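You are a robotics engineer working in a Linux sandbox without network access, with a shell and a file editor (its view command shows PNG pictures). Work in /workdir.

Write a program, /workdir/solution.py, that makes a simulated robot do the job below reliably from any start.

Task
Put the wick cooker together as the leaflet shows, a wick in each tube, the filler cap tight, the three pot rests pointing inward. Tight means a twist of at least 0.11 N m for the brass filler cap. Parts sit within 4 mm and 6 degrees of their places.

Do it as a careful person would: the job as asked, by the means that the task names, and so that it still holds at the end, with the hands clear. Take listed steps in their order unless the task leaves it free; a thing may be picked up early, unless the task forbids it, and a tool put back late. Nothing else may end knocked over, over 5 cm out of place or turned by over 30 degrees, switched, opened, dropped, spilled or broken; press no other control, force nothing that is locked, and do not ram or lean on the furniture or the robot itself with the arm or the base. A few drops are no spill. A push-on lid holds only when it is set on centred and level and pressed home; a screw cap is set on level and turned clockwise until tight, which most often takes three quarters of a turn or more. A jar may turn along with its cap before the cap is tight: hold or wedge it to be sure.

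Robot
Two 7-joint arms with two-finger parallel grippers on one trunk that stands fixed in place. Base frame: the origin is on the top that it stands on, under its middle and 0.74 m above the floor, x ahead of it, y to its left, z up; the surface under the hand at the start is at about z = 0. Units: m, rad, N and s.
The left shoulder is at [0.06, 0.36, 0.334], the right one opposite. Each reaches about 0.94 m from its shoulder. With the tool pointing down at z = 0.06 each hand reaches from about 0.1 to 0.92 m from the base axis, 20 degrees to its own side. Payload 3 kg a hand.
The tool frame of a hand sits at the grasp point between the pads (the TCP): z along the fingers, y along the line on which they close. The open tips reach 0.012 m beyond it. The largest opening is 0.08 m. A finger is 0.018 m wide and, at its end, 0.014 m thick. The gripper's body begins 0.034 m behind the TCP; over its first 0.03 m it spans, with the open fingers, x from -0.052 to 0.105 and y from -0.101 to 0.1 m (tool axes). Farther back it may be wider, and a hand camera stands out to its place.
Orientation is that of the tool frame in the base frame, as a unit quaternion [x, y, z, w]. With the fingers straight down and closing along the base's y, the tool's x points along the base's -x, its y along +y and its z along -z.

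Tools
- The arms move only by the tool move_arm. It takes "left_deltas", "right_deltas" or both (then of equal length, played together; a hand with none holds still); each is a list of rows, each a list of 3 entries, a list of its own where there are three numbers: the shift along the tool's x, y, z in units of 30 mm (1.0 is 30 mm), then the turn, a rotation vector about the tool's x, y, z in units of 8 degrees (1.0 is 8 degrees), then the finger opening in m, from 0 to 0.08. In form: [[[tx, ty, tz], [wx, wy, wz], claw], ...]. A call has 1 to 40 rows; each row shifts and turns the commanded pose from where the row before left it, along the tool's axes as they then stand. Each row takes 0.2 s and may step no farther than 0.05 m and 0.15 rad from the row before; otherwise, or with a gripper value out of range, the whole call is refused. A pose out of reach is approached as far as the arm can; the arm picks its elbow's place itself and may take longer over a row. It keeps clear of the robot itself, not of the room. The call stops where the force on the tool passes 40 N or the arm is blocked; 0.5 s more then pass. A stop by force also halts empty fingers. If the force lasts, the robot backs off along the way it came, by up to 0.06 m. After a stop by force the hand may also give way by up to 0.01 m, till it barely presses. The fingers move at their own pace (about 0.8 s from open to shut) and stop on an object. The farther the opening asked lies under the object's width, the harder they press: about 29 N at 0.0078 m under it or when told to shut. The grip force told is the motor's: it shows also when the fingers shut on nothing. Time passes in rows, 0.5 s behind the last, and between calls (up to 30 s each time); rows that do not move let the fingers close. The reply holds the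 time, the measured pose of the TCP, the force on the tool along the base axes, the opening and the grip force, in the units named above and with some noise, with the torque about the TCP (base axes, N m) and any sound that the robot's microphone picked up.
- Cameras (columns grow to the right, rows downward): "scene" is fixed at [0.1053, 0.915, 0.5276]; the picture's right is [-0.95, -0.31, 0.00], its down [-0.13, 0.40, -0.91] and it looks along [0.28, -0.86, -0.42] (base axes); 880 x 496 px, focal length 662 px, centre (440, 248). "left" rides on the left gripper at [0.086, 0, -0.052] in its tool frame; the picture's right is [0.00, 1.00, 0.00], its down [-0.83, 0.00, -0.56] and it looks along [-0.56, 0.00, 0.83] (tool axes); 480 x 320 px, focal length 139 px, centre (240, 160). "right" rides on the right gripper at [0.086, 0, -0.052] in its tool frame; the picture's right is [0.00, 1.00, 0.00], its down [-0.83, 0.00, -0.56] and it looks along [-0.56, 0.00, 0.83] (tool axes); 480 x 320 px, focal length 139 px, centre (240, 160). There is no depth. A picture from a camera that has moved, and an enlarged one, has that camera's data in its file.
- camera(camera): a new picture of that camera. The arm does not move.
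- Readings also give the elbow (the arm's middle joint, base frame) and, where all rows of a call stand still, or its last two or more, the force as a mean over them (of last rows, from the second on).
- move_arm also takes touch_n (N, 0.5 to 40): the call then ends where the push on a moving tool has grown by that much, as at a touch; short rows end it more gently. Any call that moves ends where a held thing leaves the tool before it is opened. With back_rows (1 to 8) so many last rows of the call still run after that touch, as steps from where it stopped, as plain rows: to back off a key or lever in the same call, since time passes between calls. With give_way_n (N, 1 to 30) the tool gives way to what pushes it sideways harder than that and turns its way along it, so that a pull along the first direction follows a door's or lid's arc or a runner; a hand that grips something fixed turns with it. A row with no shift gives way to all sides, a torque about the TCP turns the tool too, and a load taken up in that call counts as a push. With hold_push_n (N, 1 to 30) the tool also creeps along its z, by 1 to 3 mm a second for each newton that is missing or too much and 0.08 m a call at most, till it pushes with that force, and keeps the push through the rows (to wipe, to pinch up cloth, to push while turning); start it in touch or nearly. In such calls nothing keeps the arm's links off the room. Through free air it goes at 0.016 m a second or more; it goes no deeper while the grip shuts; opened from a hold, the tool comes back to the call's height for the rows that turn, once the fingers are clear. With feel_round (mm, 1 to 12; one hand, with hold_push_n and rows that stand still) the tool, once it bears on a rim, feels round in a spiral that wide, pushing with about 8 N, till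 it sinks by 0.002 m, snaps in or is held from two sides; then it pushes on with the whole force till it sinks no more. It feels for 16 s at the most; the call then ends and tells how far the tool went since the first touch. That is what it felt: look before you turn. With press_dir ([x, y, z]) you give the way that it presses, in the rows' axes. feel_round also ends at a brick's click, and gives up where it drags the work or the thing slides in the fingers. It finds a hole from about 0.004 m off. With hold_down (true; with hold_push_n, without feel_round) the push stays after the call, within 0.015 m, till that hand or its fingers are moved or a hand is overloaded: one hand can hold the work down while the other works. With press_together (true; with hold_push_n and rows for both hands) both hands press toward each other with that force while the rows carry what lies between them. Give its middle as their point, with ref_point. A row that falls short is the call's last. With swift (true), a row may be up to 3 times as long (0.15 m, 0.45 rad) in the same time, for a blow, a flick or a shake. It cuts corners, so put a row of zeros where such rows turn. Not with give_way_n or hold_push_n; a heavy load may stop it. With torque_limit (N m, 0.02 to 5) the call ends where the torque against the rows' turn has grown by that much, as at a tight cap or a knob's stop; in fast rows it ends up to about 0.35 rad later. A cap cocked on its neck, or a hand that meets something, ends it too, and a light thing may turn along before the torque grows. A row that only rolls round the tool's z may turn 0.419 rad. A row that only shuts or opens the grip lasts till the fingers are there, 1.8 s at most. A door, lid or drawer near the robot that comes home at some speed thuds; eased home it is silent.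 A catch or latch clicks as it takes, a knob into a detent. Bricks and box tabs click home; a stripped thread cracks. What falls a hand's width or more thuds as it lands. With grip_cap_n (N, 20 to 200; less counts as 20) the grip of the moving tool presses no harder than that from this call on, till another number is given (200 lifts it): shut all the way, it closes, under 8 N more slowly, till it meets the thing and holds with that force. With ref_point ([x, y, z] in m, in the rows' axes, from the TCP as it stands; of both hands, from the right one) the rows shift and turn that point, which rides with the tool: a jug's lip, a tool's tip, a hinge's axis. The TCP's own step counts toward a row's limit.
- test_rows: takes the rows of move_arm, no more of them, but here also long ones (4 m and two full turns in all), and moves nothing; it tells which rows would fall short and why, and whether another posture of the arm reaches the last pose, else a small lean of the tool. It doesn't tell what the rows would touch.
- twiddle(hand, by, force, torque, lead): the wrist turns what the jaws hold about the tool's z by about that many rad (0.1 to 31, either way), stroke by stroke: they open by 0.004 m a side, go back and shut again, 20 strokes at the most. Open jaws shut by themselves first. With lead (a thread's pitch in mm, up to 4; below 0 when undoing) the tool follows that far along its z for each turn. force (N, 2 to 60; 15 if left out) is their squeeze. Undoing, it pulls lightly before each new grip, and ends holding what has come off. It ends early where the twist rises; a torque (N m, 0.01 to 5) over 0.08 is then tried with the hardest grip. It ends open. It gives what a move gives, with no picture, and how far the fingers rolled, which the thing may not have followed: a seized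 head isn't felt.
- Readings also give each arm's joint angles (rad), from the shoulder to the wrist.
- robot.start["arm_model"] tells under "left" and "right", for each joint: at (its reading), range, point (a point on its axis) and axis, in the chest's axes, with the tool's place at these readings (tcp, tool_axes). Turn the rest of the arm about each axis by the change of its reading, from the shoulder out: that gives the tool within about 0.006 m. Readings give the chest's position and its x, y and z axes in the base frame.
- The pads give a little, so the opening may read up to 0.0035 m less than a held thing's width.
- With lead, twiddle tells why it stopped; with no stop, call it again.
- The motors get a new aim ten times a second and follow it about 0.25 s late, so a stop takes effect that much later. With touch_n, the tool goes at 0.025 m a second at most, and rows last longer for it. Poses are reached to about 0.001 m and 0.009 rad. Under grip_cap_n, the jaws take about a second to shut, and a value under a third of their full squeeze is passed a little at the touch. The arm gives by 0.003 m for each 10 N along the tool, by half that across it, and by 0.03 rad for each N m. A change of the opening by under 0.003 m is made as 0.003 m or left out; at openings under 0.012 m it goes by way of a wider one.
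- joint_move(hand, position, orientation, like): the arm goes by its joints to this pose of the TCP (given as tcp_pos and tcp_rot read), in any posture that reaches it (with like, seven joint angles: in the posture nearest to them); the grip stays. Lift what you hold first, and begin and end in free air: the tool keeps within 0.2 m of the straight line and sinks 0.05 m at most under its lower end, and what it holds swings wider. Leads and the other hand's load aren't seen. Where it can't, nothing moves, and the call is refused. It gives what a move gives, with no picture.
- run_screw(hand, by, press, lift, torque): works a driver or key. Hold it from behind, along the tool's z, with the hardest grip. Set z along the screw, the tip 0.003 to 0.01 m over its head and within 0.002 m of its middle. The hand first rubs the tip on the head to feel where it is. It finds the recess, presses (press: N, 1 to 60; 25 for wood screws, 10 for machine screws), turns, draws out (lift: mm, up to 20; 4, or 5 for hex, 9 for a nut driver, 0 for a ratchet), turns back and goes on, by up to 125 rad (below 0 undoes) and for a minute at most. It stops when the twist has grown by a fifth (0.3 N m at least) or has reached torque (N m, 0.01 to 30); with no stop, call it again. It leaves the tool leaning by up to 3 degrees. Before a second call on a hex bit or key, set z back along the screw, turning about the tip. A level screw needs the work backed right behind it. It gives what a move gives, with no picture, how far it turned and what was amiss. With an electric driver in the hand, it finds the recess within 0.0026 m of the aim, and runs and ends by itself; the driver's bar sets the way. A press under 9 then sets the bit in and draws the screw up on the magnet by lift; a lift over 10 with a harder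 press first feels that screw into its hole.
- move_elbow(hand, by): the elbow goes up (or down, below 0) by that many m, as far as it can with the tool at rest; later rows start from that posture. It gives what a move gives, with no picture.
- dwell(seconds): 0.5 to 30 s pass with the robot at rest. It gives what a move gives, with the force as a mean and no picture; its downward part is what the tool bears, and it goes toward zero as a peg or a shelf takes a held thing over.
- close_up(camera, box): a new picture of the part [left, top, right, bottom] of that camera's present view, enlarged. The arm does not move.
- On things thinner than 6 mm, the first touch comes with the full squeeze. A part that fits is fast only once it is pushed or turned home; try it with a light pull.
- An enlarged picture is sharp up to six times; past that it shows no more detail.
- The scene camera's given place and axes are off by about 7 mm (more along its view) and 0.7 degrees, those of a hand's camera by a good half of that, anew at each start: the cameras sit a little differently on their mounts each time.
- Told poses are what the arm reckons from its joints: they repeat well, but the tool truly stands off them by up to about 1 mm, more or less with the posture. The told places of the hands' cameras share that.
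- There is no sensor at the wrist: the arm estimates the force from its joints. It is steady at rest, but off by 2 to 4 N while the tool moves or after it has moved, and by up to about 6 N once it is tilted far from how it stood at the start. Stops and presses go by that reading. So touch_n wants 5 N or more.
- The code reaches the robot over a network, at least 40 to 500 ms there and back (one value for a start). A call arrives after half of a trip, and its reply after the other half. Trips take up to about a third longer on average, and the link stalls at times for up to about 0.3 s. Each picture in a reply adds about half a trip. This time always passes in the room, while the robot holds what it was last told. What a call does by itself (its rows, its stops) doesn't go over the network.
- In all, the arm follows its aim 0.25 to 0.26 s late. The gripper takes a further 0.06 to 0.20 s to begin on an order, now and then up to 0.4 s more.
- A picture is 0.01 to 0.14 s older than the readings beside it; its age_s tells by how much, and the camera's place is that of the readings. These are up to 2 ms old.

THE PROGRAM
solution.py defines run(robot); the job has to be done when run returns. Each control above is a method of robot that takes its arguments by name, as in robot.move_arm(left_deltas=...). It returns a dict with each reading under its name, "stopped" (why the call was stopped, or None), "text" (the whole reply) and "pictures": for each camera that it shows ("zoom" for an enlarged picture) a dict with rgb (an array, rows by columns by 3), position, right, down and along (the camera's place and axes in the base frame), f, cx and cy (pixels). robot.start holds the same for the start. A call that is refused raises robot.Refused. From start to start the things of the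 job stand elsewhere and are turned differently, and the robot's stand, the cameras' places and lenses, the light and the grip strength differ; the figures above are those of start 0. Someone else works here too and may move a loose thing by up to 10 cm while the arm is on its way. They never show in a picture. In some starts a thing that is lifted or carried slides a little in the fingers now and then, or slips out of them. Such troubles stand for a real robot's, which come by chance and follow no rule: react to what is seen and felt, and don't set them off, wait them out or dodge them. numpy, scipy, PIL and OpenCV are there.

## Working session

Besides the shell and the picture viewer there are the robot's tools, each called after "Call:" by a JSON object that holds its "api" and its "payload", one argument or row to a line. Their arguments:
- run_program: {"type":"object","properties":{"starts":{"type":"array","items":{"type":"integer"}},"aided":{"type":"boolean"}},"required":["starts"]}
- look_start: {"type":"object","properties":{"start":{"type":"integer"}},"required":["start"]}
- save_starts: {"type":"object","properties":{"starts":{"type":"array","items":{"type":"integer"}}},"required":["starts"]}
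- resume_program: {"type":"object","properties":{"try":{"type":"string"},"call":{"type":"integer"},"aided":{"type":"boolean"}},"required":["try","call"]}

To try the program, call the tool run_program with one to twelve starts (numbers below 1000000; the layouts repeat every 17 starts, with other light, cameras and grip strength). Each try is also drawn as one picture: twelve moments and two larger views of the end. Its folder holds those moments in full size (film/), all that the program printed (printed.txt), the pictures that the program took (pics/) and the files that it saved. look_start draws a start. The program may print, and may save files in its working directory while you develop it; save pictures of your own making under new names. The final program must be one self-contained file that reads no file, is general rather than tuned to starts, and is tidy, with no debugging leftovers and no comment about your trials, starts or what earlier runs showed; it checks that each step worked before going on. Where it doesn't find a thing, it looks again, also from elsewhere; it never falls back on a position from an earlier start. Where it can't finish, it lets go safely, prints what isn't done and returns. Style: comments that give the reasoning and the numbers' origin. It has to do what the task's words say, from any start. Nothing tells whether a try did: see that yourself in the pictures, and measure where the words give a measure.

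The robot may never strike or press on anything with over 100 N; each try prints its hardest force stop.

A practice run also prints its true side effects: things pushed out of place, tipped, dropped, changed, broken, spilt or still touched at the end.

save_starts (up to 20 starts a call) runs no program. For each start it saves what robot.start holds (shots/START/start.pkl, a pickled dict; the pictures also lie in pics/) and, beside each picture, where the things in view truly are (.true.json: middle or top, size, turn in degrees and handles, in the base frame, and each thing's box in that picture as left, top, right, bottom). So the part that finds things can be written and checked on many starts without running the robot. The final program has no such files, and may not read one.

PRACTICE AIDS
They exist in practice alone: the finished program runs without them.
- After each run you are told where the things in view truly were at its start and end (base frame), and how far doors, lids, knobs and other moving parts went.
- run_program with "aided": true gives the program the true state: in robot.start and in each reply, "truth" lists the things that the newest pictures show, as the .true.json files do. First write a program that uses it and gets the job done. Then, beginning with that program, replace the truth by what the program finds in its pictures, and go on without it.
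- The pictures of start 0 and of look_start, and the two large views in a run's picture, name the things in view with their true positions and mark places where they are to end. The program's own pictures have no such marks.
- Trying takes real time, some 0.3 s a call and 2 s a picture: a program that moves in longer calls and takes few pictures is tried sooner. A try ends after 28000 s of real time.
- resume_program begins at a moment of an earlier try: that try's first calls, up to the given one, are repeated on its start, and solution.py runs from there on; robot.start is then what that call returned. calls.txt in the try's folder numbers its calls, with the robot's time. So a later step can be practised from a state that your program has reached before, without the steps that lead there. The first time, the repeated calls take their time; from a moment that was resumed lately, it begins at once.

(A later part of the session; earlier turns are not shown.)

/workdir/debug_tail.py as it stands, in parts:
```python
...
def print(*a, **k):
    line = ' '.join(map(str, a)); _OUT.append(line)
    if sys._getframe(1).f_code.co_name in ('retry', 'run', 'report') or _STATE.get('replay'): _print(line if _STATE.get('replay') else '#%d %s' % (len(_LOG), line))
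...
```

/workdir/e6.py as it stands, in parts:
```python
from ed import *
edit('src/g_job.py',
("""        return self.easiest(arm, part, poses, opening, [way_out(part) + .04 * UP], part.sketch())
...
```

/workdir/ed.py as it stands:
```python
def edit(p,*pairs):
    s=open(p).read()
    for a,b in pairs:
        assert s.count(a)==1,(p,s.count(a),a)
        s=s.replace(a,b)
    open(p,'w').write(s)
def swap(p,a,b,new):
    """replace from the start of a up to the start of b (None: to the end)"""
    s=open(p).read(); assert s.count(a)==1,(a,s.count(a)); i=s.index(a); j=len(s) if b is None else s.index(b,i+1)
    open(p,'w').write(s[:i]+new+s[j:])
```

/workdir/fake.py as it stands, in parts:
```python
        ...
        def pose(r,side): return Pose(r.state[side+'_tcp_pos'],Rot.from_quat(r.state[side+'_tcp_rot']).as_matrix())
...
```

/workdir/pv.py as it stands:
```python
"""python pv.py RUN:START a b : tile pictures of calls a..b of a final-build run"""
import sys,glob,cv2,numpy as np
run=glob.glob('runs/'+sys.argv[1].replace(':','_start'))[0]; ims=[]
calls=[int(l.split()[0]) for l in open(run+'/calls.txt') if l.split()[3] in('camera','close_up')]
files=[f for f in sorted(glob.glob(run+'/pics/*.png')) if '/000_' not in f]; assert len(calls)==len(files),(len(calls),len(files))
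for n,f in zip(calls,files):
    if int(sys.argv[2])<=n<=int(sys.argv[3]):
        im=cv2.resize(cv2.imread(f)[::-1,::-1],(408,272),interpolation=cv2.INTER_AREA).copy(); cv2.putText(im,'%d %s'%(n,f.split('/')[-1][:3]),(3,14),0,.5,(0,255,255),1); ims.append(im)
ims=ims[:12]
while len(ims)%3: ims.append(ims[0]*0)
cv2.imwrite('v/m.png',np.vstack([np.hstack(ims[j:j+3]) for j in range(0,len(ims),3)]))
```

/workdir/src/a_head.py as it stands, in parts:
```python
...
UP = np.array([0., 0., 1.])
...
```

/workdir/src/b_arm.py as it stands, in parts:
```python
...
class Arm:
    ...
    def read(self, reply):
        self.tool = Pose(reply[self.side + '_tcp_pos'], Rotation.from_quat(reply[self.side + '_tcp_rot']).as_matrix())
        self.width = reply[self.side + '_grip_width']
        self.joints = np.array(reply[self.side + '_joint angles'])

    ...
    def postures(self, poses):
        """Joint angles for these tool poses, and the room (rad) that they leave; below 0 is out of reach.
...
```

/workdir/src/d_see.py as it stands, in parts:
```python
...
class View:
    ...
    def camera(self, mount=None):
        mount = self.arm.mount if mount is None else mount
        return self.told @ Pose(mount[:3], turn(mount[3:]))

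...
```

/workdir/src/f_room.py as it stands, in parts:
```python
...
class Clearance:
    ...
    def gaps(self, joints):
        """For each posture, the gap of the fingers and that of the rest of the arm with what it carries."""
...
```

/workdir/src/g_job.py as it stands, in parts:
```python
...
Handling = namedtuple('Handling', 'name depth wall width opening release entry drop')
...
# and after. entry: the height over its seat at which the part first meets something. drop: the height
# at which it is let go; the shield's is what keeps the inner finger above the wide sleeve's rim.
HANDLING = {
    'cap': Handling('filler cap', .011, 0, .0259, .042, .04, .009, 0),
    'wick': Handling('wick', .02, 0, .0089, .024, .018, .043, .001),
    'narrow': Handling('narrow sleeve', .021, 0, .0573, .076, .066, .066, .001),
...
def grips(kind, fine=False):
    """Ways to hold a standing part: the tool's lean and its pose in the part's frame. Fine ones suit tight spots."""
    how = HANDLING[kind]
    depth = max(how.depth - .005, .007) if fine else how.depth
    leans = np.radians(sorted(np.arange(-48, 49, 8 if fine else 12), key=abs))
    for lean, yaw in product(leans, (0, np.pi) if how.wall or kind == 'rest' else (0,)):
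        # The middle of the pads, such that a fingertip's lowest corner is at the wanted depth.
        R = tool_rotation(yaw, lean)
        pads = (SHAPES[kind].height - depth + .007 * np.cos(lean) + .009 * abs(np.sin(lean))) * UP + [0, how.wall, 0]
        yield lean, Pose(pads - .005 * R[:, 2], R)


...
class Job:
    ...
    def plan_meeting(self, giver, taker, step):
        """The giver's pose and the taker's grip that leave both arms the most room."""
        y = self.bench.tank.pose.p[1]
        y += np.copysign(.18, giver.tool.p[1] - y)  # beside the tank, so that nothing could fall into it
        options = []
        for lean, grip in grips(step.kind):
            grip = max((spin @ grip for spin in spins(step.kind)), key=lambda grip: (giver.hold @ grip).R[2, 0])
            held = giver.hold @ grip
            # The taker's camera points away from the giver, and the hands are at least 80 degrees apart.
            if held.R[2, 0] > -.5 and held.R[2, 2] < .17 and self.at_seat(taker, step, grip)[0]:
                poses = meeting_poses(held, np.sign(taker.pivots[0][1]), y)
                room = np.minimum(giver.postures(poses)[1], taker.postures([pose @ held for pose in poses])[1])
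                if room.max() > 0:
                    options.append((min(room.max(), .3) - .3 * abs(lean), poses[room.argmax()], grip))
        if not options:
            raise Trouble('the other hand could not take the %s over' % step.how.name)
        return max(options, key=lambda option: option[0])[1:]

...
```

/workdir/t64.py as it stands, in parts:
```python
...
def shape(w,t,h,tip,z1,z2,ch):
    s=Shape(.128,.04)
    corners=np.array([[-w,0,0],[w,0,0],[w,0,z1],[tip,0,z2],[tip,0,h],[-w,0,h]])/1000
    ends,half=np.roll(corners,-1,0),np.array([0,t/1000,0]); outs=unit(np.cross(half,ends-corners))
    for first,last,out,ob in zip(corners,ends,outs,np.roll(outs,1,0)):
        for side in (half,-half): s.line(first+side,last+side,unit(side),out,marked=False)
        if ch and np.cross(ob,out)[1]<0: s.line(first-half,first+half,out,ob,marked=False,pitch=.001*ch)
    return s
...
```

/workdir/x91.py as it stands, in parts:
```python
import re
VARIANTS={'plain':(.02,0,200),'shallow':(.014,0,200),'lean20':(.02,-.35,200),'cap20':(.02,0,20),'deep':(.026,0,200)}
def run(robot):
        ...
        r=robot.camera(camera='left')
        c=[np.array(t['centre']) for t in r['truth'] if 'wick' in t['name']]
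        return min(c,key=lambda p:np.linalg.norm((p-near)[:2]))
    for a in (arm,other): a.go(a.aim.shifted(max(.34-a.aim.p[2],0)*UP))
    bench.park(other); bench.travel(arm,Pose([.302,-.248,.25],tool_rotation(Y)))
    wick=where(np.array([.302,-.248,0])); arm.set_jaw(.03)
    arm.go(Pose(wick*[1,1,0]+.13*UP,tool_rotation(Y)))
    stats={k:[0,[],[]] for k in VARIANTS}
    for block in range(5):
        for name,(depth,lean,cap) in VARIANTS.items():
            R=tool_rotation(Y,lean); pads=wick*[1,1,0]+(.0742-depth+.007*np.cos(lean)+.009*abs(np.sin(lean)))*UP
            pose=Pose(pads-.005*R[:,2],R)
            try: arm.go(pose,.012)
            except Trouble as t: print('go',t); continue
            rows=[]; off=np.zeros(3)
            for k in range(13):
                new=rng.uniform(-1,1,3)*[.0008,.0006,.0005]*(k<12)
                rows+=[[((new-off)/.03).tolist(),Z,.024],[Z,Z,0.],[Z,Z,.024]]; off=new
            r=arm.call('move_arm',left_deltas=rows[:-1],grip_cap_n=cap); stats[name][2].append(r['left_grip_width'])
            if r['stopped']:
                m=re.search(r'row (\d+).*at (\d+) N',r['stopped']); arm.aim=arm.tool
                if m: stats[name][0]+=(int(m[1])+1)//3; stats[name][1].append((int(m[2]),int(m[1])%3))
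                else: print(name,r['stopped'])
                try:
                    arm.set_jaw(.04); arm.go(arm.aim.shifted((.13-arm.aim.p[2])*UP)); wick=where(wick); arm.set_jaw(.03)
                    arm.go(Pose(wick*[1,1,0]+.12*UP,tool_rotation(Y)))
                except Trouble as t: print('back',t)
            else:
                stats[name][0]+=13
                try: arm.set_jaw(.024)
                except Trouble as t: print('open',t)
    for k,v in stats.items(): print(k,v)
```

```bash
cd /workdir; python - <<'E'
from ed import edit
edit('x91.py',
("VARIANTS={'plain':(.02,0,200),'shallow':(.014,0,200),'lean20':(.02,-.35,200),'cap20':(.02,0,20),'deep':(.026,0,200)}",
 "VARIANTS={'s0':(.0145,0,200),'d0':(.026,0,200),'s12':(.0145,-.21,200),'d12':(.026,-.21,200)}"),
("for block in range(5):\n        for name,(depth,lean,cap) in VARIANTS.items():\n","for block in range(4):\n        for name in ('s0','d0','s0','d0','s12','d12'):\n            depth,lean,cap=VARIANTS[name]\n"),
("[.0008,.0006,.0005]","[.0008,.0006,.001]"),
("    for k,v in stats.items(): print(k,v)","    print([(k,v[0],v[1],min(v[2]),max(v[2])) for k,v in stats.items()])"))
E
cat src/*.py x91.py > solution.py; python -c "import solution"; python pv.py 059:48 60 100
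```

```text
(no output)
```

Call:
{"api": "run_program", "payload": {
  "starts": [13,14,16,18,30,31,33,35,48,52],
  "aided": true
}}

```text
start 13: the program ran to its end; ended at 452 s after 80 calls; force stops 0; side effects: none; picture: runs/064_start13/film.png
truly, at the start (base frame, m): green fuel tank middle [0.362, 0.018, 0.062], turned -90.0 degrees; cotton wick middle [0.252, -0.152, 0.041], turned -90.0 degrees; cotton wick middle [0.252, -0.2, 0.041], turned -90.0 degrees; cotton wick middle [0.252, -0.248, 0.041], turned -90.0 degrees; cotton wick middle [0.302, -0.152, 0.041], turned -90.0 degrees; cotton wick middle [0.302, -0.2, 0.041], turned -90.0 degrees; cotton wick middle [0.302, -0.248, 0.041], turned -90.0 degrees; narrow burner sleeve middle [0.256, 0.366, 0.051], turned 71.0 degrees; wide burner sleeve middle [0.129, 0.132, 0.043], turned -102.0 degrees; wind shield middle [0.432, 0.228, 0.054], turned -90.0 degrees; flame spreader middle [0.282, -0.334, 0.021], turned -5.0 degrees; iron pot rest middle [0.438, -0.147, 0.072], turned 0.0 degrees; iron pot rest middle [0.438, -0.197, 0.072], turned 0.0 degrees; iron pot rest middle [0.438, -0.247, 0.072], turned 0.0 degrees; brass filler cap middle [0.482, -0.314, 0.016], turned 99.0 degrees; leaflet middle [0.63, 0.012, 0.133], turned -88.0 degrees
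truly, at the end (base frame, m): green fuel tank middle [0.362, 0.018, 0.062], turned -90.0 degrees; cotton wick middle [0.252, -0.152, 0.041], turned -90.0 degrees; cotton wick middle [0.252, -0.2, 0.041], turned -90.0 degrees; cotton wick middle [0.252, -0.248, 0.041], turned -90.0 degrees; cotton wick middle [0.302, -0.152, 0.041], turned -90.0 degrees; cotton wick middle [0.302, -0.2, 0.041], turned -90.0 degrees; cotton wick middle [0.302, -0.247, 0.041], turned -90.0 degrees; narrow burner sleeve middle [0.256, 0.366, 0.051], turned 71.0 degrees; wide burner sleeve middle [0.129, 0.132, 0.043], turned -102.0 degrees; wind shield middle [0.432, 0.228, 0.054], turned -90.0 degrees; flame spreader middle [0.282, -0.334, 0.021], turned -5.0 degrees; iron pot rest middle [0.438, -0.147, 0.071], turned 0.0 degrees; iron pot rest middle [0.437, -0.197, 0.071], turned 0.0 degrees; iron pot rest middle [0.437, -0.247, 0.071], turned 0.0 degrees; brass filler cap middle [0.482, -0.314, 0.016], turned 98.0 degrees; blue napkin middle [0.461, -0.438, 0.018], its own corners [[0.342, -0.411, 0.001], [0.454, -0.382, 0.001], [0.538, -0.381, 0.001], [0.454, -0.553, 0.001]], 26% lying open
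[('s0', 104, [], 0.0078, 0.0082), ('d0', 104, [], 0.0087, 0.0087), ('s12', 52, [], 0.0078, 0.0078), ('d12', 52, [], 0.0087, 0.0087)]

start 14: the program ran to its end; ended at 451 s after 80 calls; force stops 0; side effects: none; picture: runs/064_start14/film.png
truly, at the start (base frame, m): green fuel tank middle [0.341, -0.006, 0.062], turned 177.0 degrees; cotton wick middle [0.252, -0.152, 0.041], turned -90.0 degrees; cotton wick middle [0.252, -0.2, 0.041], turned -90.0 degrees; cotton wick middle [0.252, -0.248, 0.041], turned -90.0 degrees; cotton wick middle [0.302, -0.152, 0.041], turned -90.0 degrees; cotton wick middle [0.302, -0.2, 0.041], turned -90.0 degrees; cotton wick middle [0.302, -0.248, 0.041], turned -90.0 degrees; narrow burner sleeve middle [0.096, 0.218, 0.043], turned 5.0 degrees; wide burner sleeve middle [0.238, 0.209, 0.051], turned 123.0 degrees; wind shield middle [0.432, 0.228, 0.054], turned -90.0 degrees; flame spreader middle [0.357, -0.311, 0.021], turned 17.0 degrees; iron pot rest middle [0.438, -0.147, 0.072], turned 0.0 degrees; iron pot rest middle [0.439, -0.197, 0.072], turned 0.0 degrees; iron pot rest middle [0.439, -0.247, 0.072], turned 0.0 degrees; brass filler cap middle [0.461, -0.339, 0.016], turned -85.0 degrees; leaflet middle [0.634, 0.032, 0.133], turned -90.0 degrees
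truly, at the end (base frame, m): green fuel tank middle [0.341, -0.006, 0.062], turned 177.0 degrees; cotton wick middle [0.252, -0.152, 0.041], turned -90.0 degrees; cotton wick middle [0.252, -0.2, 0.041], turned -90.0 degrees; cotton wick middle [0.252, -0.248, 0.041], turned -90.0 degrees; cotton wick middle [0.302, -0.152, 0.041], turned -90.0 degrees; cotton wick middle [0.302, -0.2, 0.041], turned -90.0 degrees; cotton wick middle [0.302, -0.248, 0.041], turned -90.0 degrees; narrow burner sleeve middle [0.096, 0.218, 0.043], turned 5.0 degrees; wide burner sleeve middle [0.238, 0.209, 0.051], turned 123.0 degrees; wind shield middle [0.432, 0.228, 0.054], turned -90.0 degrees; flame spreader middle [0.357, -0.311, 0.021], turned 17.0 degrees; iron pot rest middle [0.438, -0.147, 0.071], turned 0.0 degrees; iron pot rest middle [0.438, -0.197, 0.071], turned 0.0 degrees; iron pot rest middle [0.438, -0.247, 0.071], turned 0.0 degrees; brass filler cap middle [0.461, -0.339, 0.016], turned -85.0 degrees; blue napkin middle [0.461, -0.438, 0.018], its own corners [[0.342, -0.411, 0.001], [0.454, -0.382, 0.001], [0.538, -0.38, 0.001], [0.454, -0.553, 0.001]], 26% lying open
[('s0', 104, [], 0.0082, 0.0082), ('d0', 104, [], 0.0087, 0.0088), ('s12', 52, [], 0.0082, 0.0082), ('d12', 52, [], 0.0087, 0.0087)]

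start 16: the program ran to its end; ended at 460 s after 84 calls; force stops 1, the hardest at 40 N; side effects: none; picture: runs/064_start16/film.png
truly, at the start (base frame, m): green fuel tank middle [0.359, 0.002, 0.062], turned -75.0 degrees; cotton wick middle [0.252, -0.152, 0.041], turned -90.0 degrees; cotton wick middle [0.252, -0.2, 0.041], turned -90.0 degrees; cotton wick middle [0.252, -0.248, 0.041], turned -90.0 degrees; cotton wick middle [0.302, -0.152, 0.041], turned -90.0 degrees; cotton wick middle [0.302, -0.2, 0.041], turned -90.0 degrees; cotton wick middle [0.302, -0.248, 0.041], turned -90.0 degrees; narrow burner sleeve middle [0.274, 0.188, 0.051], turned -45.0 degrees; wide burner sleeve middle [0.135, 0.126, 0.043], turned 56.0 degrees; wind shield middle [0.401, 0.351, 0.054], turned 91.0 degrees; flame spreader middle [0.421, -0.313, 0.021], turned 123.0 degrees; iron pot rest middle [0.438, -0.147, 0.072], turned 0.0 degrees; iron pot rest middle [0.439, -0.197, 0.072], turned 0.0 degrees; iron pot rest middle [0.439, -0.247, 0.072], turned 0.0 degrees; brass filler cap middle [0.277, -0.335, 0.016], turned 81.0 degrees; leaflet middle [0.622, 0.018, 0.133], turned -90.0 degrees
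truly, at the end (base frame, m): green fuel tank middle [0.359, 0.002, 0.062], turned -75.0 degrees; cotton wick middle [0.252, -0.152, 0.041], turned -90.0 degrees; cotton wick middle [0.252, -0.2, 0.041], turned -90.0 degrees; cotton wick middle [0.252, -0.248, 0.041], turned -90.0 degrees; cotton wick middle [0.302, -0.152, 0.041], turned -90.0 degrees; cotton wick middle [0.302, -0.2, 0.041], turned -90.0 degrees; cotton wick middle [0.303, -0.248, 0.041], turned -90.0 degrees; narrow burner sleeve middle [0.274, 0.188, 0.051], turned -45.0 degrees; wide burner sleeve middle [0.135, 0.126, 0.043], turned 56.0 degrees; wind shield middle [0.401, 0.351, 0.054], turned 91.0 degrees; flame spreader middle [0.421, -0.313, 0.021], turned 123.0 degrees; iron pot rest middle [0.438, -0.147, 0.071], turned 0.0 degrees; iron pot rest middle [0.438, -0.197, 0.071], turned 0.0 degrees; iron pot rest middle [0.438, -0.247, 0.071], turned 0.0 degrees; brass filler cap middle [0.277, -0.335, 0.016], turned 81.0 degrees; blue napkin middle [0.461, -0.438, 0.018], its own corners [[0.342, -0.411, 0.001], [0.454, -0.382, 0.001], [0.538, -0.38, 0.001], [0.454, -0.553, 0.001]], 26% lying open
[('s0', 104, [], 0.0079, 0.0081), ('d0', 102, [(40, 2)], 0.0088, 0.0108), ('s12', 52, [], 0.0079, 0.0079), ('d12', 52, [], 0.0088, 0.0088)]

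start 18: the program ran to its end; ended at 464 s after 84 calls; force stops 1, the hardest at 40 N; side effects: none; picture: runs/064_start18/film.png
truly, at the start (base frame, m): green fuel tank middle [0.333, -0.002, 0.062], turned 83.0 degrees; cotton wick middle [0.252, -0.152, 0.041], turned -90.0 degrees; cotton wick middle [0.252, -0.2, 0.041], turned -90.0 degrees; cotton wick middle [0.252, -0.248, 0.041], turned -90.0 degrees; cotton wick middle [0.302, -0.152, 0.041], turned -90.0 degrees; cotton wick middle [0.302, -0.2, 0.041], turned -90.0 degrees; cotton wick middle [0.302, -0.248, 0.041], turned -90.0 degrees; narrow burner sleeve middle [0.258, 0.358, 0.051], turned -170.0 degrees; wide burner sleeve middle [0.094, 0.127, 0.043], turned 57.0 degrees; wind shield middle [0.432, 0.228, 0.054], turned -90.0 degrees; flame spreader middle [0.342, -0.304, 0.021], turned -90.0 degrees; iron pot rest middle [0.438, -0.147, 0.072], turned 0.0 degrees; iron pot rest middle [0.439, -0.197, 0.072], turned 0.0 degrees; iron pot rest middle [0.439, -0.247, 0.072], turned 0.0 degrees; brass filler cap middle [0.407, -0.347, 0.014], turned -88.0 degrees; leaflet middle [0.629, -0.002, 0.133], turned -90.0 degrees
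truly, at the end (base frame, m): green fuel tank middle [0.333, -0.002, 0.062], turned 83.0 degrees; cotton wick middle [0.252, -0.152, 0.041], turned -90.0 degrees; cotton wick middle [0.252, -0.2, 0.041], turned -90.0 degrees; cotton wick middle [0.252, -0.248, 0.041], turned -90.0 degrees; cotton wick middle [0.302, -0.152, 0.041], turned -90.0 degrees; cotton wick middle [0.302, -0.2, 0.041], turned -90.0 degrees; cotton wick middle [0.303, -0.248, 0.041], turned -90.0 degrees; narrow burner sleeve middle [0.258, 0.358, 0.051], turned -170.0 degrees; wide burner sleeve middle [0.094, 0.127, 0.043], turned 57.0 degrees; wind shield middle [0.432, 0.228, 0.054], turned -90.0 degrees; flame spreader middle [0.342, -0.304, 0.021], turned -90.0 degrees; iron pot rest middle [0.438, -0.147, 0.071], turned 0.0 degrees; iron pot rest middle [0.438, -0.197, 0.071], turned 0.0 degrees; iron pot rest middle [0.438, -0.247, 0.071], turned 0.0 degrees; brass filler cap middle [0.407, -0.348, 0.014], turned -88.0 degrees; blue napkin middle [0.461, -0.438, 0.018], its own corners [[0.342, -0.411, 0.001], [0.454, -0.382, 0.001], [0.538, -0.38, 0.001], [0.454, -0.553, 0.001]], 26% lying open
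[('s0', 104, [], 0.0079, 0.0079), ('d0', 94, [(40, 2)], 0.0086, 0.0086), ('s12', 52, [], 0.0079, 0.0079), ('d12', 52, [], 0.0086, 0.0086)]

start 30: the program ran to its end; ended at 428 s after 80 calls; force stops 0; side effects: none; picture: runs/064_start30/film.png
truly, at the start (base frame, m): green fuel tank middle [0.362, 0.018, 0.062], turned -90.0 degrees; cotton wick middle [0.252, -0.152, 0.041], turned -90.0 degrees; cotton wick middle [0.252, -0.2, 0.041], turned -90.0 degrees; cotton wick middle [0.252, -0.248, 0.041], turned -90.0 degrees; cotton wick middle [0.302, -0.152, 0.041], turned -90.0 degrees; cotton wick middle [0.302, -0.2, 0.041], turned -90.0 degrees; cotton wick middle [0.302, -0.248, 0.041], turned -90.0 degrees; narrow burner sleeve middle [0.256, 0.366, 0.051], turned 71.0 degrees; wide burner sleeve middle [0.129, 0.132, 0.043], turned -102.0 degrees; wind shield middle [0.432, 0.228, 0.054], turned -90.0 degrees; flame spreader middle [0.282, -0.334, 0.021], turned -5.0 degrees; iron pot rest middle [0.438, -0.147, 0.072], turned 0.0 degrees; iron pot rest middle [0.439, -0.197, 0.072], turned 0.0 degrees; iron pot rest middle [0.439, -0.247, 0.072], turned 0.0 degrees; brass filler cap middle [0.482, -0.314, 0.016], turned 99.0 degrees; leaflet middle [0.63, 0.012, 0.133], turned -88.0 degrees
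truly, at the end (base frame, m): green fuel tank middle [0.362, 0.018, 0.062], turned -90.0 degrees; cotton wick middle [0.252, -0.152, 0.041], turned -90.0 degrees; cotton wick middle [0.252, -0.2, 0.041], turned -90.0 degrees; cotton wick middle [0.252, -0.248, 0.041], turned -90.0 degrees; cotton wick middle [0.302, -0.152, 0.041], turned -90.0 degrees; cotton wick middle [0.302, -0.2, 0.041], turned -90.0 degrees; cotton wick middle [0.302, -0.248, 0.041], turned -90.0 degrees; narrow burner sleeve middle [0.256, 0.366, 0.051], turned 71.0 degrees; wide burner sleeve middle [0.129, 0.132, 0.043], turned -102.0 degrees; wind shield middle [0.432, 0.228, 0.054], turned -90.0 degrees; flame spreader middle [0.282, -0.334, 0.021], turned -5.0 degrees; iron pot rest middle [0.438, -0.197, 0.071], turned 0.0 degrees; iron pot rest middle [0.438, -0.247, 0.071], turned 0.0 degrees; brass filler cap middle [0.482, -0.314, 0.016], turned 99.0 degrees; blue napkin middle [0.461, -0.438, 0.018], its own corners [[0.342, -0.411, 0.001], [0.454, -0.382, 0.001], [0.538, -0.38, 0.001], [0.454, -0.553, 0.001]], 26% lying open; blue work board middle [0.362, 0.018, 0.018], turned -90.0 degrees
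[('s0', 104, [], 0.0078, 0.0078), ('d0', 104, [], 0.0087, 0.0087), ('s12', 52, [], 0.0077, 0.0078), ('d12', 52, [], 0.0087, 0.0087)]

start 31: the program ran to its end; ended at 452 s after 80 calls; force stops 0; side effects: none; picture: runs/064_start31/film.png
truly, at the start (base frame, m): green fuel tank middle [0.341, -0.006, 0.062], turned 177.0 degrees; cotton wick middle [0.252, -0.152, 0.041], turned -90.0 degrees; cotton wick middle [0.252, -0.2, 0.041], turned -90.0 degrees; cotton wick middle [0.252, -0.248, 0.041], turned -90.0 degrees; cotton wick middle [0.302, -0.152, 0.041], turned -90.0 degrees; cotton wick middle [0.302, -0.2, 0.041], turned -90.0 degrees; cotton wick middle [0.302, -0.248, 0.041], turned -90.0 degrees; narrow burner sleeve middle [0.096, 0.218, 0.043], turned 5.0 degrees; wide burner sleeve middle [0.238, 0.209, 0.051], turned 123.0 degrees; wind shield middle [0.432, 0.228, 0.054], turned -90.0 degrees; flame spreader middle [0.357, -0.311, 0.021], turned 17.0 degrees; iron pot rest middle [0.438, -0.147, 0.072], turned 0.0 degrees; iron pot rest middle [0.439, -0.197, 0.072], turned 0.0 degrees; iron pot rest middle [0.439, -0.247, 0.072], turned 0.0 degrees; brass filler cap middle [0.461, -0.339, 0.016], turned -85.0 degrees; leaflet middle [0.634, 0.032, 0.133], turned -90.0 degrees
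truly, at the end (base frame, m): green fuel tank middle [0.341, -0.006, 0.062], turned 177.0 degrees; cotton wick middle [0.252, -0.152, 0.041], turned -90.0 degrees; cotton wick middle [0.252, -0.2, 0.041], turned -90.0 degrees; cotton wick middle [0.252, -0.248, 0.041], turned -90.0 degrees; cotton wick middle [0.302, -0.152, 0.041], turned -90.0 degrees; cotton wick middle [0.302, -0.2, 0.041], turned -90.0 degrees; cotton wick middle [0.302, -0.247, 0.041], turned -90.0 degrees; narrow burner sleeve middle [0.096, 0.218, 0.043], turned 5.0 degrees; wide burner sleeve middle [0.238, 0.209, 0.051], turned 123.0 degrees; wind shield middle [0.432, 0.228, 0.054], turned -90.0 degrees; flame spreader middle [0.357, -0.311, 0.021], turned 17.0 degrees; iron pot rest middle [0.438, -0.147, 0.071], turned 0.0 degrees; iron pot rest middle [0.438, -0.197, 0.071], turned 0.0 degrees; iron pot rest middle [0.438, -0.247, 0.071], turned 0.0 degrees; brass filler cap middle [0.461, -0.339, 0.016], turned -85.0 degrees; blue napkin middle [0.461, -0.438, 0.018], its own corners [[0.342, -0.411, 0.001], [0.454, -0.382, 0.001], [0.538, -0.38, 0.001], [0.454, -0.553, 0.001]], 26% lying open
[('s0', 104, [], 0.0078, 0.0081), ('d0', 104, [], 0.0086, 0.0086), ('s12', 52, [], 0.0078, 0.0078), ('d12', 52, [], 0.0086, 0.0086)]

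start 33: the program ran to its end; ended at 458 s after 80 calls; force stops 0; side effects: none; picture: runs/064_start33/film.png
truly, at the start (base frame, m): green fuel tank middle [0.359, 0.002, 0.062], turned -75.0 degrees; cotton wick middle [0.252, -0.152, 0.041], turned -90.0 degrees; cotton wick middle [0.252, -0.2, 0.041], turned -90.0 degrees; cotton wick middle [0.252, -0.248, 0.041], turned -90.0 degrees; cotton wick middle [0.302, -0.152, 0.041], turned -90.0 degrees; cotton wick middle [0.302, -0.2, 0.041], turned -90.0 degrees; cotton wick middle [0.302, -0.248, 0.041], turned -90.0 degrees; narrow burner sleeve middle [0.274, 0.188, 0.051], turned -45.0 degrees; wide burner sleeve middle [0.135, 0.126, 0.043], turned 56.0 degrees; wind shield middle [0.401, 0.351, 0.054], turned 91.0 degrees; flame spreader middle [0.421, -0.313, 0.021], turned 123.0 degrees; iron pot rest middle [0.438, -0.147, 0.072], turned 0.0 degrees; iron pot rest middle [0.438, -0.197, 0.072], turned 0.0 degrees; iron pot rest middle [0.438, -0.247, 0.072], turned 0.0 degrees; brass filler cap middle [0.277, -0.335, 0.016], turned 81.0 degrees; leaflet middle [0.622, 0.018, 0.133], turned -90.0 degrees
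truly, at the end (base frame, m): green fuel tank middle [0.359, 0.002, 0.062], turned -75.0 degrees; cotton wick middle [0.252, -0.152, 0.041], turned -90.0 degrees; cotton wick middle [0.252, -0.2, 0.041], turned -90.0 degrees; cotton wick middle [0.252, -0.248, 0.041], turned -90.0 degrees; cotton wick middle [0.302, -0.152, 0.041], turned -90.0 degrees; cotton wick middle [0.302, -0.2, 0.041], turned -90.0 degrees; cotton wick middle [0.302, -0.249, 0.041], turned -90.0 degrees; narrow burner sleeve middle [0.274, 0.188, 0.051], turned -45.0 degrees; wide burner sleeve middle [0.135, 0.126, 0.043], turned 56.0 degrees; wind shield middle [0.401, 0.351, 0.054], turned 91.0 degrees; flame spreader middle [0.421, -0.313, 0.021], turned 123.0 degrees; iron pot rest middle [0.438, -0.147, 0.071], turned 0.0 degrees; iron pot rest middle [0.438, -0.197, 0.071], turned 0.0 degrees; iron pot rest middle [0.438, -0.247, 0.071], turned 0.0 degrees; brass filler cap middle [0.277, -0.335, 0.016], turned 81.0 degrees; blue napkin middle [0.461, -0.438, 0.018], its own corners [[0.342, -0.411, 0.001], [0.454, -0.382, 0.001], [0.538, -0.381, 0.001], [0.454, -0.553, 0.001]], 26% lying open
[('s0', 104, [], 0.0079, 0.0083), ('d0', 104, [], 0.0086, 0.0086), ('s12', 52, [], 0.0079, 0.0079), ('d12', 52, [], 0.0086, 0.0086)]

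start 35: the program ran to its end; ended at 436 s after 80 calls; force stops 0; side effects: none; picture: runs/064_start35/film.png
truly, at the start (base frame, m): green fuel tank middle [0.333, -0.002, 0.062], turned 83.0 degrees; cotton wick middle [0.252, -0.152, 0.041], turned -90.0 degrees; cotton wick middle [0.252, -0.2, 0.041], turned -90.0 degrees; cotton wick middle [0.252, -0.248, 0.041], turned -90.0 degrees; cotton wick middle [0.302, -0.152, 0.041], turned -90.0 degrees; cotton wick middle [0.302, -0.2, 0.041], turned -90.0 degrees; cotton wick middle [0.302, -0.248, 0.041], turned -90.0 degrees; narrow burner sleeve middle [0.258, 0.358, 0.051], turned -170.0 degrees; wide burner sleeve middle [0.094, 0.127, 0.043], turned 57.0 degrees; wind shield middle [0.432, 0.228, 0.054], turned -90.0 degrees; flame spreader middle [0.342, -0.304, 0.021], turned -90.0 degrees; iron pot rest middle [0.438, -0.147, 0.072], turned 0.0 degrees; iron pot rest middle [0.439, -0.197, 0.072], turned 0.0 degrees; iron pot rest middle [0.439, -0.247, 0.072], turned 0.0 degrees; brass filler cap middle [0.407, -0.347, 0.014], turned -88.0 degrees; leaflet middle [0.629, -0.002, 0.133], turned -90.0 degrees
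truly, at the end (base frame, m): green fuel tank middle [0.333, -0.002, 0.062], turned 83.0 degrees; cotton wick middle [0.252, -0.152, 0.041], turned -90.0 degrees; cotton wick middle [0.252, -0.2, 0.041], turned -90.0 degrees; cotton wick middle [0.252, -0.248, 0.041], turned -90.0 degrees; cotton wick middle [0.302, -0.152, 0.041], turned -90.0 degrees; cotton wick middle [0.302, -0.2, 0.041], turned -90.0 degrees; cotton wick middle [0.302, -0.248, 0.041], turned -91.0 degrees; narrow burner sleeve middle [0.258, 0.358, 0.051], turned -170.0 degrees; wide burner sleeve middle [0.094, 0.127, 0.043], turned 57.0 degrees; wind shield middle [0.432, 0.228, 0.054], turned -90.0 degrees; flame spreader middle [0.342, -0.304, 0.021], turned -90.0 degrees; iron pot rest middle [0.438, -0.197, 0.071], turned 0.0 degrees; iron pot rest middle [0.438, -0.247, 0.071], turned 0.0 degrees; brass filler cap middle [0.407, -0.348, 0.014], turned -88.0 degrees; blue napkin middle [0.461, -0.438, 0.018], its own corners [[0.342, -0.411, 0.001], [0.454, -0.382, 0.001], [0.538, -0.38, 0.001], [0.454, -0.553, 0.001]], 26% lying open; blue work board middle [0.362, 0.018, 0.018], turned -90.0 degrees
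[('s0', 104, [], 0.0077, 0.0079), ('d0', 104, [], 0.0088, 0.0088), ('s12', 52, [], 0.0075, 0.0077), ('d12', 52, [], 0.0088, 0.0088)]

start 48: the program ran to its end; ended at 461 s after 80 calls; force stops 0; side effects: none; picture: runs/064_start48/film.png
truly, at the start (base frame, m): green fuel tank middle [0.341, -0.006, 0.062], turned 177.0 degrees; cotton wick middle [0.252, -0.152, 0.041], turned -90.0 degrees; cotton wick middle [0.252, -0.2, 0.041], turned -90.0 degrees; cotton wick middle [0.252, -0.248, 0.041], turned -90.0 degrees; cotton wick middle [0.302, -0.152, 0.041], turned -90.0 degrees; cotton wick middle [0.302, -0.2, 0.041], turned -90.0 degrees; cotton wick middle [0.302, -0.248, 0.041], turned -90.0 degrees; narrow burner sleeve middle [0.096, 0.218, 0.043], turned 5.0 degrees; wide burner sleeve middle [0.238, 0.209, 0.051], turned 123.0 degrees; wind shield middle [0.432, 0.228, 0.054], turned -90.0 degrees; flame spreader middle [0.357, -0.311, 0.021], turned 17.0 degrees; iron pot rest middle [0.438, -0.147, 0.072], turned 0.0 degrees; iron pot rest middle [0.439, -0.197, 0.072], turned 0.0 degrees; iron pot rest middle [0.439, -0.247, 0.072], turned 0.0 degrees; brass filler cap middle [0.461, -0.339, 0.016], turned -85.0 degrees; leaflet middle [0.634, 0.032, 0.133], turned -90.0 degrees
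truly, at the end (base frame, m): green fuel tank middle [0.341, -0.006, 0.062], turned 176.0 degrees; cotton wick middle [0.251, -0.151, 0.041], turned -90.0 degrees; cotton wick middle [0.251, -0.199, 0.041], turned -90.0 degrees; cotton wick middle [0.251, -0.247, 0.041], turned -90.0 degrees; cotton wick middle [0.301, -0.152, 0.041], turned -90.0 degrees; cotton wick middle [0.301, -0.2, 0.041], turned -90.0 degrees; cotton wick middle [0.301, -0.247, 0.041], turned -90.0 degrees; narrow burner sleeve middle [0.096, 0.218, 0.043], turned 5.0 degrees; wide burner sleeve middle [0.238, 0.209, 0.051], turned 122.0 degrees; wind shield middle [0.432, 0.228, 0.054], turned -90.0 degrees; flame spreader middle [0.356, -0.311, 0.021], turned 17.0 degrees; iron pot rest middle [0.437, -0.147, 0.071], turned 0.0 degrees; iron pot rest middle [0.437, -0.197, 0.071], turned 0.0 degrees; iron pot rest middle [0.437, -0.247, 0.071], turned 0.0 degrees; brass filler cap middle [0.46, -0.339, 0.016], turned -85.0 degrees; blue napkin middle [0.461, -0.438, 0.018], its own corners [[0.342, -0.411, 0.001], [0.454, -0.382, 0.001], [0.538, -0.38, 0.001], [0.454, -0.553, 0.001]], 26% lying open
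[('s0', 104, [], 0.008, 0.008), ('d0', 104, [], 0.0086, 0.0086), ('s12', 52, [], 0.0078, 0.0078), ('d12', 52, [], 0.0086, 0.0086)]

start 52: the program ran to its end; ended at 444 s after 80 calls; force stops 0; side effects: none; picture: runs/064_start52/film.png
truly, at the start (base frame, m): green fuel tank middle [0.333, -0.002, 0.062], turned 83.0 degrees; cotton wick middle [0.252, -0.152, 0.041], turned -90.0 degrees; cotton wick middle [0.252, -0.2, 0.041], turned -90.0 degrees; cotton wick middle [0.252, -0.248, 0.041], turned -90.0 degrees; cotton wick middle [0.302, -0.152, 0.041], turned -90.0 degrees; cotton wick middle [0.302, -0.2, 0.041], turned -90.0 degrees; cotton wick middle [0.302, -0.248, 0.041], turned -90.0 degrees; narrow burner sleeve middle [0.258, 0.358, 0.051], turned -170.0 degrees; wide burner sleeve middle [0.094, 0.127, 0.043], turned 57.0 degrees; wind shield middle [0.432, 0.228, 0.054], turned -90.0 degrees; flame spreader middle [0.342, -0.304, 0.021], turned -90.0 degrees; iron pot rest middle [0.438, -0.147, 0.072], turned 0.0 degrees; iron pot rest middle [0.438, -0.197, 0.072], turned 0.0 degrees; iron pot rest middle [0.438, -0.247, 0.072], turned 0.0 degrees; brass filler cap middle [0.407, -0.347, 0.014], turned -88.0 degrees; leaflet middle [0.629, -0.002, 0.133], turned -90.0 degrees
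truly, at the end (base frame, m): green fuel tank middle [0.333, -0.002, 0.062], turned 83.0 degrees; cotton wick middle [0.252, -0.152, 0.041], turned -90.0 degrees; cotton wick middle [0.252, -0.2, 0.041], turned -90.0 degrees; cotton wick middle [0.252, -0.248, 0.041], turned -90.0 degrees; cotton wick middle [0.302, -0.152, 0.041], turned -90.0 degrees; cotton wick middle [0.302, -0.2, 0.041], turned -90.0 degrees; cotton wick middle [0.303, -0.248, 0.041], turned -90.0 degrees; narrow burner sleeve middle [0.258, 0.358, 0.051], turned -170.0 degrees; wide burner sleeve middle [0.094, 0.127, 0.043], turned 57.0 degrees; wind shield middle [0.432, 0.228, 0.054], turned -90.0 degrees; flame spreader middle [0.342, -0.304, 0.021], turned -90.0 degrees; iron pot rest middle [0.438, -0.147, 0.071], turned 0.0 degrees; iron pot rest middle [0.438, -0.197, 0.071], turned 0.0 degrees; iron pot rest middle [0.438, -0.247, 0.071], turned 0.0 degrees; brass filler cap middle [0.407, -0.348, 0.014], turned -88.0 degrees; blue napkin middle [0.461, -0.438, 0.018], its own corners [[0.342, -0.411, 0.001], [0.454, -0.382, 0.001], [0.538, -0.381, 0.001], [0.454, -0.553, 0.001]], 26% lying open
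[('s0', 104, [], 0.0079, 0.0079), ('d0', 104, [], 0.0086, 0.0086), ('s12', 52, [], 0.0079, 0.0079), ('d12', 52, [], 0.0086, 0.0086)]
```

```bash
cd /workdir; cat > solution.py <<'E'
def run(robot):
    print(robot.start['text'][:700])
    for t in robot.start.get('truth') or []:
        if 'cap' in t['name'] or 'tank' in t['name']: print(t['name'], t['centre'], t['yaw'], t['size'])
    robot.camera(camera='left'); robot.camera(camera='right')
    import numpy as np
    p=robot.camera(camera='scene')['pictures']['scene']; d=np.array(robot.start['left_tcp_pos'])-p['position']
    u,v=[int(c+p['f']*(d@p[k])/(d@p['along'])) for c,k in ((p['cx'],'right'),(p['cy'],'down'))]
    robot.close_up(camera='scene',box=[u-100,v-70,u+100,v+45])
E
grep -n "TUBE_TOP\|PLATE_TOP\|TANK_TOP\|NECK\|'wick'\|'cap'" src/c_parts.py | cut -c1-190
```

```text
102:TANK_TOP, PLATE_TOP, TUBE_TOP, SOCKET_TOP, NECK_TOP = .055, .065, .108, .085, .0695
104:NECK = np.array([.087, 0., 0.])
110:    shape = Shape(TUBE_TOP, .106).ring(.007, NECK_TOP, at=NECK).bulk(.01, NECK_TOP, NECK_TOP, NECK)
112:        shape.ring(TUBE_BORE, TUBE_TOP, at=tube).ring(.0075, TUBE_TOP, at=tube).bulk(.0075, PLATE_TOP, TUBE_TOP, tube)
113:    shape.screens = [(tube, .0075, PLATE_TOP, TUBE_TOP, False) for tube in TUBES]
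114:    shape.screens += [(socket.p, .01, TANK_TOP, SOCKET_TOP, False) for socket in SOCKETS]
115:    shape.screens.append((np.zeros(3), .102, 0, TANK_TOP, False))
119:        shape.bulk(.01, TANK_TOP, SOCKET_TOP, socket.p)
120:    shape.ring(.0625, .0625, marked=False).ring(.0625, TANK_TOP, -UP, marked=False)
121:    shape.ring(.1018, TANK_TOP).ring(.1065, .004, -UP, marked=False)
123:        shape.bulk(radius, *2 * [TANK_TOP if radius > .0625 else PLATE_TOP + .009 * (radius < .025)])
136:    'cap': Shape(.016, .0134).drum(.0133, .0008, .0158, marked=True).bulk(.006, .016, .016),
137:    'wick': Shape(.066, .0045).drum(.0045, .0015, .0647).ring(.003, .066, marked=False),
145:FALLS_AS = {'wick': 'cotton', 'narrow': 'iron', 'rest': 'iron'}  # what is taller than wide, and its colour
```

Call:
{"api": "resume_program", "payload": {
  "try": "059_start48",
  "call": 137,
  "aided": true
}}

```text
start 48: the program ran to its end; ended at 352 s after 4 calls; force stops 1, the hardest at 40 N; side effects: none; picture: runs/065_start48/film.png
truly, at the start (base frame, m): green fuel tank middle [0.341, -0.006, 0.062], turned 177.0 degrees; cotton wick middle [0.252, -0.152, 0.041], turned -90.0 degrees; cotton wick middle [0.252, -0.2, 0.041], turned -90.0 degrees; cotton wick middle [0.252, -0.248, 0.041], turned -90.0 degrees; cotton wick middle [0.302, -0.152, 0.041], turned -90.0 degrees; cotton wick middle [0.302, -0.2, 0.041], turned -90.0 degrees; cotton wick middle [0.302, -0.248, 0.041], turned -90.0 degrees; narrow burner sleeve middle [0.096, 0.218, 0.043], turned 5.0 degrees; wide burner sleeve middle [0.238, 0.209, 0.051], turned 123.0 degrees; wind shield middle [0.432, 0.228, 0.054], turned -90.0 degrees; flame spreader middle [0.357, -0.311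, 0.021], turned 17.0 degrees; iron pot rest middle [0.438, -0.147, 0.072], turned 0.0 degrees; iron pot rest middle [0.439, -0.197, 0.072], turned 0.0 degrees; iron pot rest middle [0.439, -0.247, 0.072], turned 0.0 degrees; brass filler cap middle [0.461, -0.339, 0.016], turned -85.0 degrees; leaflet middle [0.634, 0.032, 0.133], turned -90.0 degrees
truly, at the end (base frame, m): green fuel tank middle [0.341, -0.005, 0.062], turned 177.0 degrees; cotton wick middle [0.252, -0.152, 0.041], turned -90.0 degrees; cotton wick middle [0.252, -0.2, 0.041], turned -90.0 degrees; cotton wick middle [0.252, -0.248, 0.041], turned -90.0 degrees; cotton wick middle [0.302, -0.152, 0.041], turned -90.0 degrees; cotton wick middle [0.302, -0.2, 0.041], turned -90.0 degrees; cotton wick middle [0.302, -0.248, 0.041], turned -90.0 degrees; narrow burner sleeve middle [0.096, 0.218, 0.043], turned 5.0 degrees; wide burner sleeve middle [0.238, 0.209, 0.051], turned 123.0 degrees; wind shield middle [0.432, 0.228, 0.054], turned -90.0 degrees; flame spreader middle [0.357, -0.311, 0.021], turned 17.0 degrees; iron pot rest middle [0.438, -0.147, 0.072], turned 0.0 degrees; iron pot rest middle [0.438, -0.197, 0.072], turned 0.0 degrees; iron pot rest middle [0.438, -0.247, 0.072], turned 0.0 degrees; brass filler cap middle [0.346, 0.082, 0.074], turned -52.0 degrees; blue work board middle [0.362, 0.018, 0.018], turned -90.0 degrees
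time_s: 349.2
left_tcp_pos: [0.3462, 0.0803, 0.0857]
left_tcp_rot: [0.27, 0.963, -0.001, -0.002]
left_contact_force: [0.6, -0.6, -0.8]
left_ft_torque: [-0.09, -0.1, 0.07]
left_grip_width: 0.034
left_gripper_force: 0.0
left_joint angles: [0.503, 0.134, 0.248, 2.719, -0.096, 0.297, 0.293]
left_elbow: [0.157, 0.2842, 0.6368]
right_tcp_pos: [0.3235, -0.2159, 0.8039]
right_tcp_rot: [-0.248, 0.969, 0.001, 0.001]
right_contact_force: [-1.9, -0.6, 0.9]
right_ft_torque: [-0.08, -0.26, -0.15]
right_grip_width: 0.0398
right_gripper_force: 0.1
right_joint angles: [0.651, -0.138, -0.113, 0.806, -0.023, 2.471, 0.021]
right_elbow: [0.0951, -0.345, 0.6579]
left joints allow a turn about the tool's z of: [4.
green fuel tank [0.341, -0.005, 0.062] 177.0 [0.212, 0.212, 0.108]
brass filler cap [0.346, 0.082, 0.074] -52.0 [0.027, 0.027, 0.016]
```

```bash
cd /workdir; ls runs/065_start48/pics | tail -8; python - <<'E'
import cv2,glob,numpy as np
f=sorted(glob.glob('/workdir/runs/065_start48/pics/*.png'))[-4:]
ims=[cv2.resize(cv2.imread(x),(600,400)) for x in (f[0],f[3])]
cv2.imwrite('/workdir/v/m.png',np.hstack(ims))
E
```

```text
174_left.json
174_left.png
175_right.json
175_right.png
176_scene.json
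176_scene.png
177_zoom.json
177_zoom.png
```

View /workdir/v/m.png

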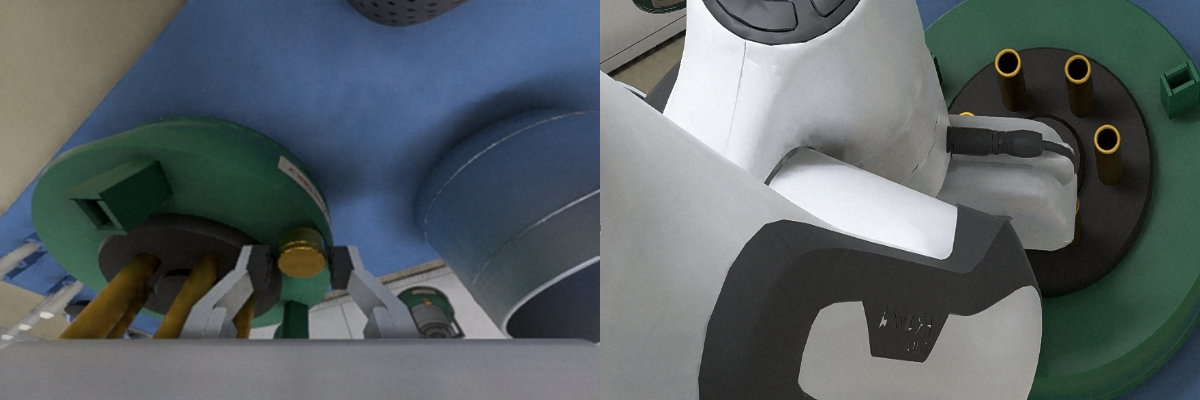

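```bash
cd /workdir; python - <<'E'
from ed import edit
edit('src/g_job.py',
("""# at which it is let go; the shield's is what keeps the inner finger above the wide sleeve's rim.
""","""# at which it is let go, which keeps the fingertips above a wick's tube or, for the shield, the wide sleeve.
# A wick's tip belongs well above or below the pads' upper edge: caught at that edge, it can snap out hard.
"""),
("Handling('wick', .02, 0, .0089, .024, .018, .043, .001)","Handling('wick', .026, 0, .0089, .024, .018, .043, .006)"),
("    depth = max(how.depth - .005, .007) if fine else how.depth\n","    depth = np.clip(how.depth - .005, .007, .015) if fine else how.depth\n"),
("        for lean, grip in grips(step.kind):\n            grip = max(","        for lean, grip in grips(step.kind, fine=step.kind == 'wick'):  # a wick is too short for two deep grips\n            grip = max("),
)
E
cat > t86.py <<'E'
import sys,numpy as np,t24
G=t24.lib(); exec(open('xstate.py').read(),G); np.set_printoptions(precision=1,linewidth=220)
class Rb: pass
job=G['restore'](Rb(),'054_42_348'); b=job.bench; P,UP=G['Pose'],G['UP']
cap=[p for p in b.parts if p.kind=='cap'][0]; b.parts=[p for p in b.parts if not p.seat or p is cap]
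cap.pose=b.tank.pose@P(G['NECK']+G['CAP_TIGHT']*UP)
grips=[P((cap.shape.height+.004)*UP,G['tool_rotation'](y)) for y in -np.radians(np.arange(0,360,10))]
for arm in job.arms:
    j,room=arm.postures([cap.pose@g for g in grips]); print(1000*G['Clearance'](b,arm,.034,cap).gaps(j).T); print(room)
E
python t86.py; grep -h "twiddle\|stroke" runs/054_start4[1-6]/debug.txt | head -5 | cut -c1-200; sed -n 1,200p fake.py | grep -n "tw:\|def twiddle" 
```

```text
[[ 7.2  7.   7.2  7.   7.2  4.8  2.9  2.1  1.8  2.2  1.8  2.1  2.9  4.8  7.2  7.   7.2  7.   7.2  7.   7.2  7.   7.2  4.8  2.9  2.1  1.8  2.2  1.8  2.1  2.9  4.8  7.2  7.   7.2  7. ]
 [19.3 19.  15.4  8.8  4.   4.   4.   4.   4.   4.   4.   4.   4.   4.   4.   8.8 15.4 16.  16.  16.  15.4  8.8  4.   4.   4.   4.   4.   4.   4.   4.   4.   4.   4.   8.8 15.4 19. ]]
[ 0.4  0.4  0.4  0.4  0.4  0.4  0.4  0.4  0.4  0.4  0.4  0.4  0.4  0.4  0.4  0.4  0.4  0.4  0.4  0.4  0.4  0.4  0.3  0.1 -0.  -0.2 -0.2 -0.   0.2  0.3  0.4  0.4  0.4  0.4  0.4  0.4]
[[ 7.2  7.   7.2  7.   7.2  4.8  2.9  2.1  1.8  2.2  1.8  2.1  2.9  4.8  7.2  7.   7.2  7.   7.2  7.   7.2  7.   7.2  4.8  2.9  2.1  1.8  2.2  1.8  2.1  2.9  4.8  7.2  7.   7.2  7. ]
 [19.3 19.  15.4  8.8  4.   4.   4.   4.   4.   4.   4.   4.   4.   4.   4.   8.8 15.4 16.  16.  16.  15.4  8.8  4.   4.   4.   4.   4.   4.   4.   4.   4.   4.   4.   8.8 15.4 19. ]]
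[ 0.3  0.3  0.3  0.3  0.3  0.3  0.3  0.3  0.1 -0.1 -0.2 -0.2  0.   0.2  0.3  0.3  0.3  0.3  0.3  0.3  0.3  0.3  0.3  0.3  0.3  0.3  0.3  0.3  0.3  0.3  0.3  0.3  0.3  0.3  0.3  0.3]
   STOP 147 twiddle the twist at the wrist rose to the torque asked for
   STOP 153 twiddle the twist at the wrist rose to the torque asked for
   STOP 157 twiddle the twist at the wrist rose to the torque asked for
   STOP 159 twiddle the twist at the wrist rose to the torque asked for
   STOP 117 twiddle the twist at the wrist rose to the torque asked for
48:        def twiddle(r,hand,**k): return dict(r.put(hand,r.pose(hand)),stopped='the twist at the wrist rose to the torque asked for',**{'fingers rolled':1.})
78:        r=ps(j,c); out.append('tw:%s%.1f'%(r[0].side[0],r[2])); return r
```

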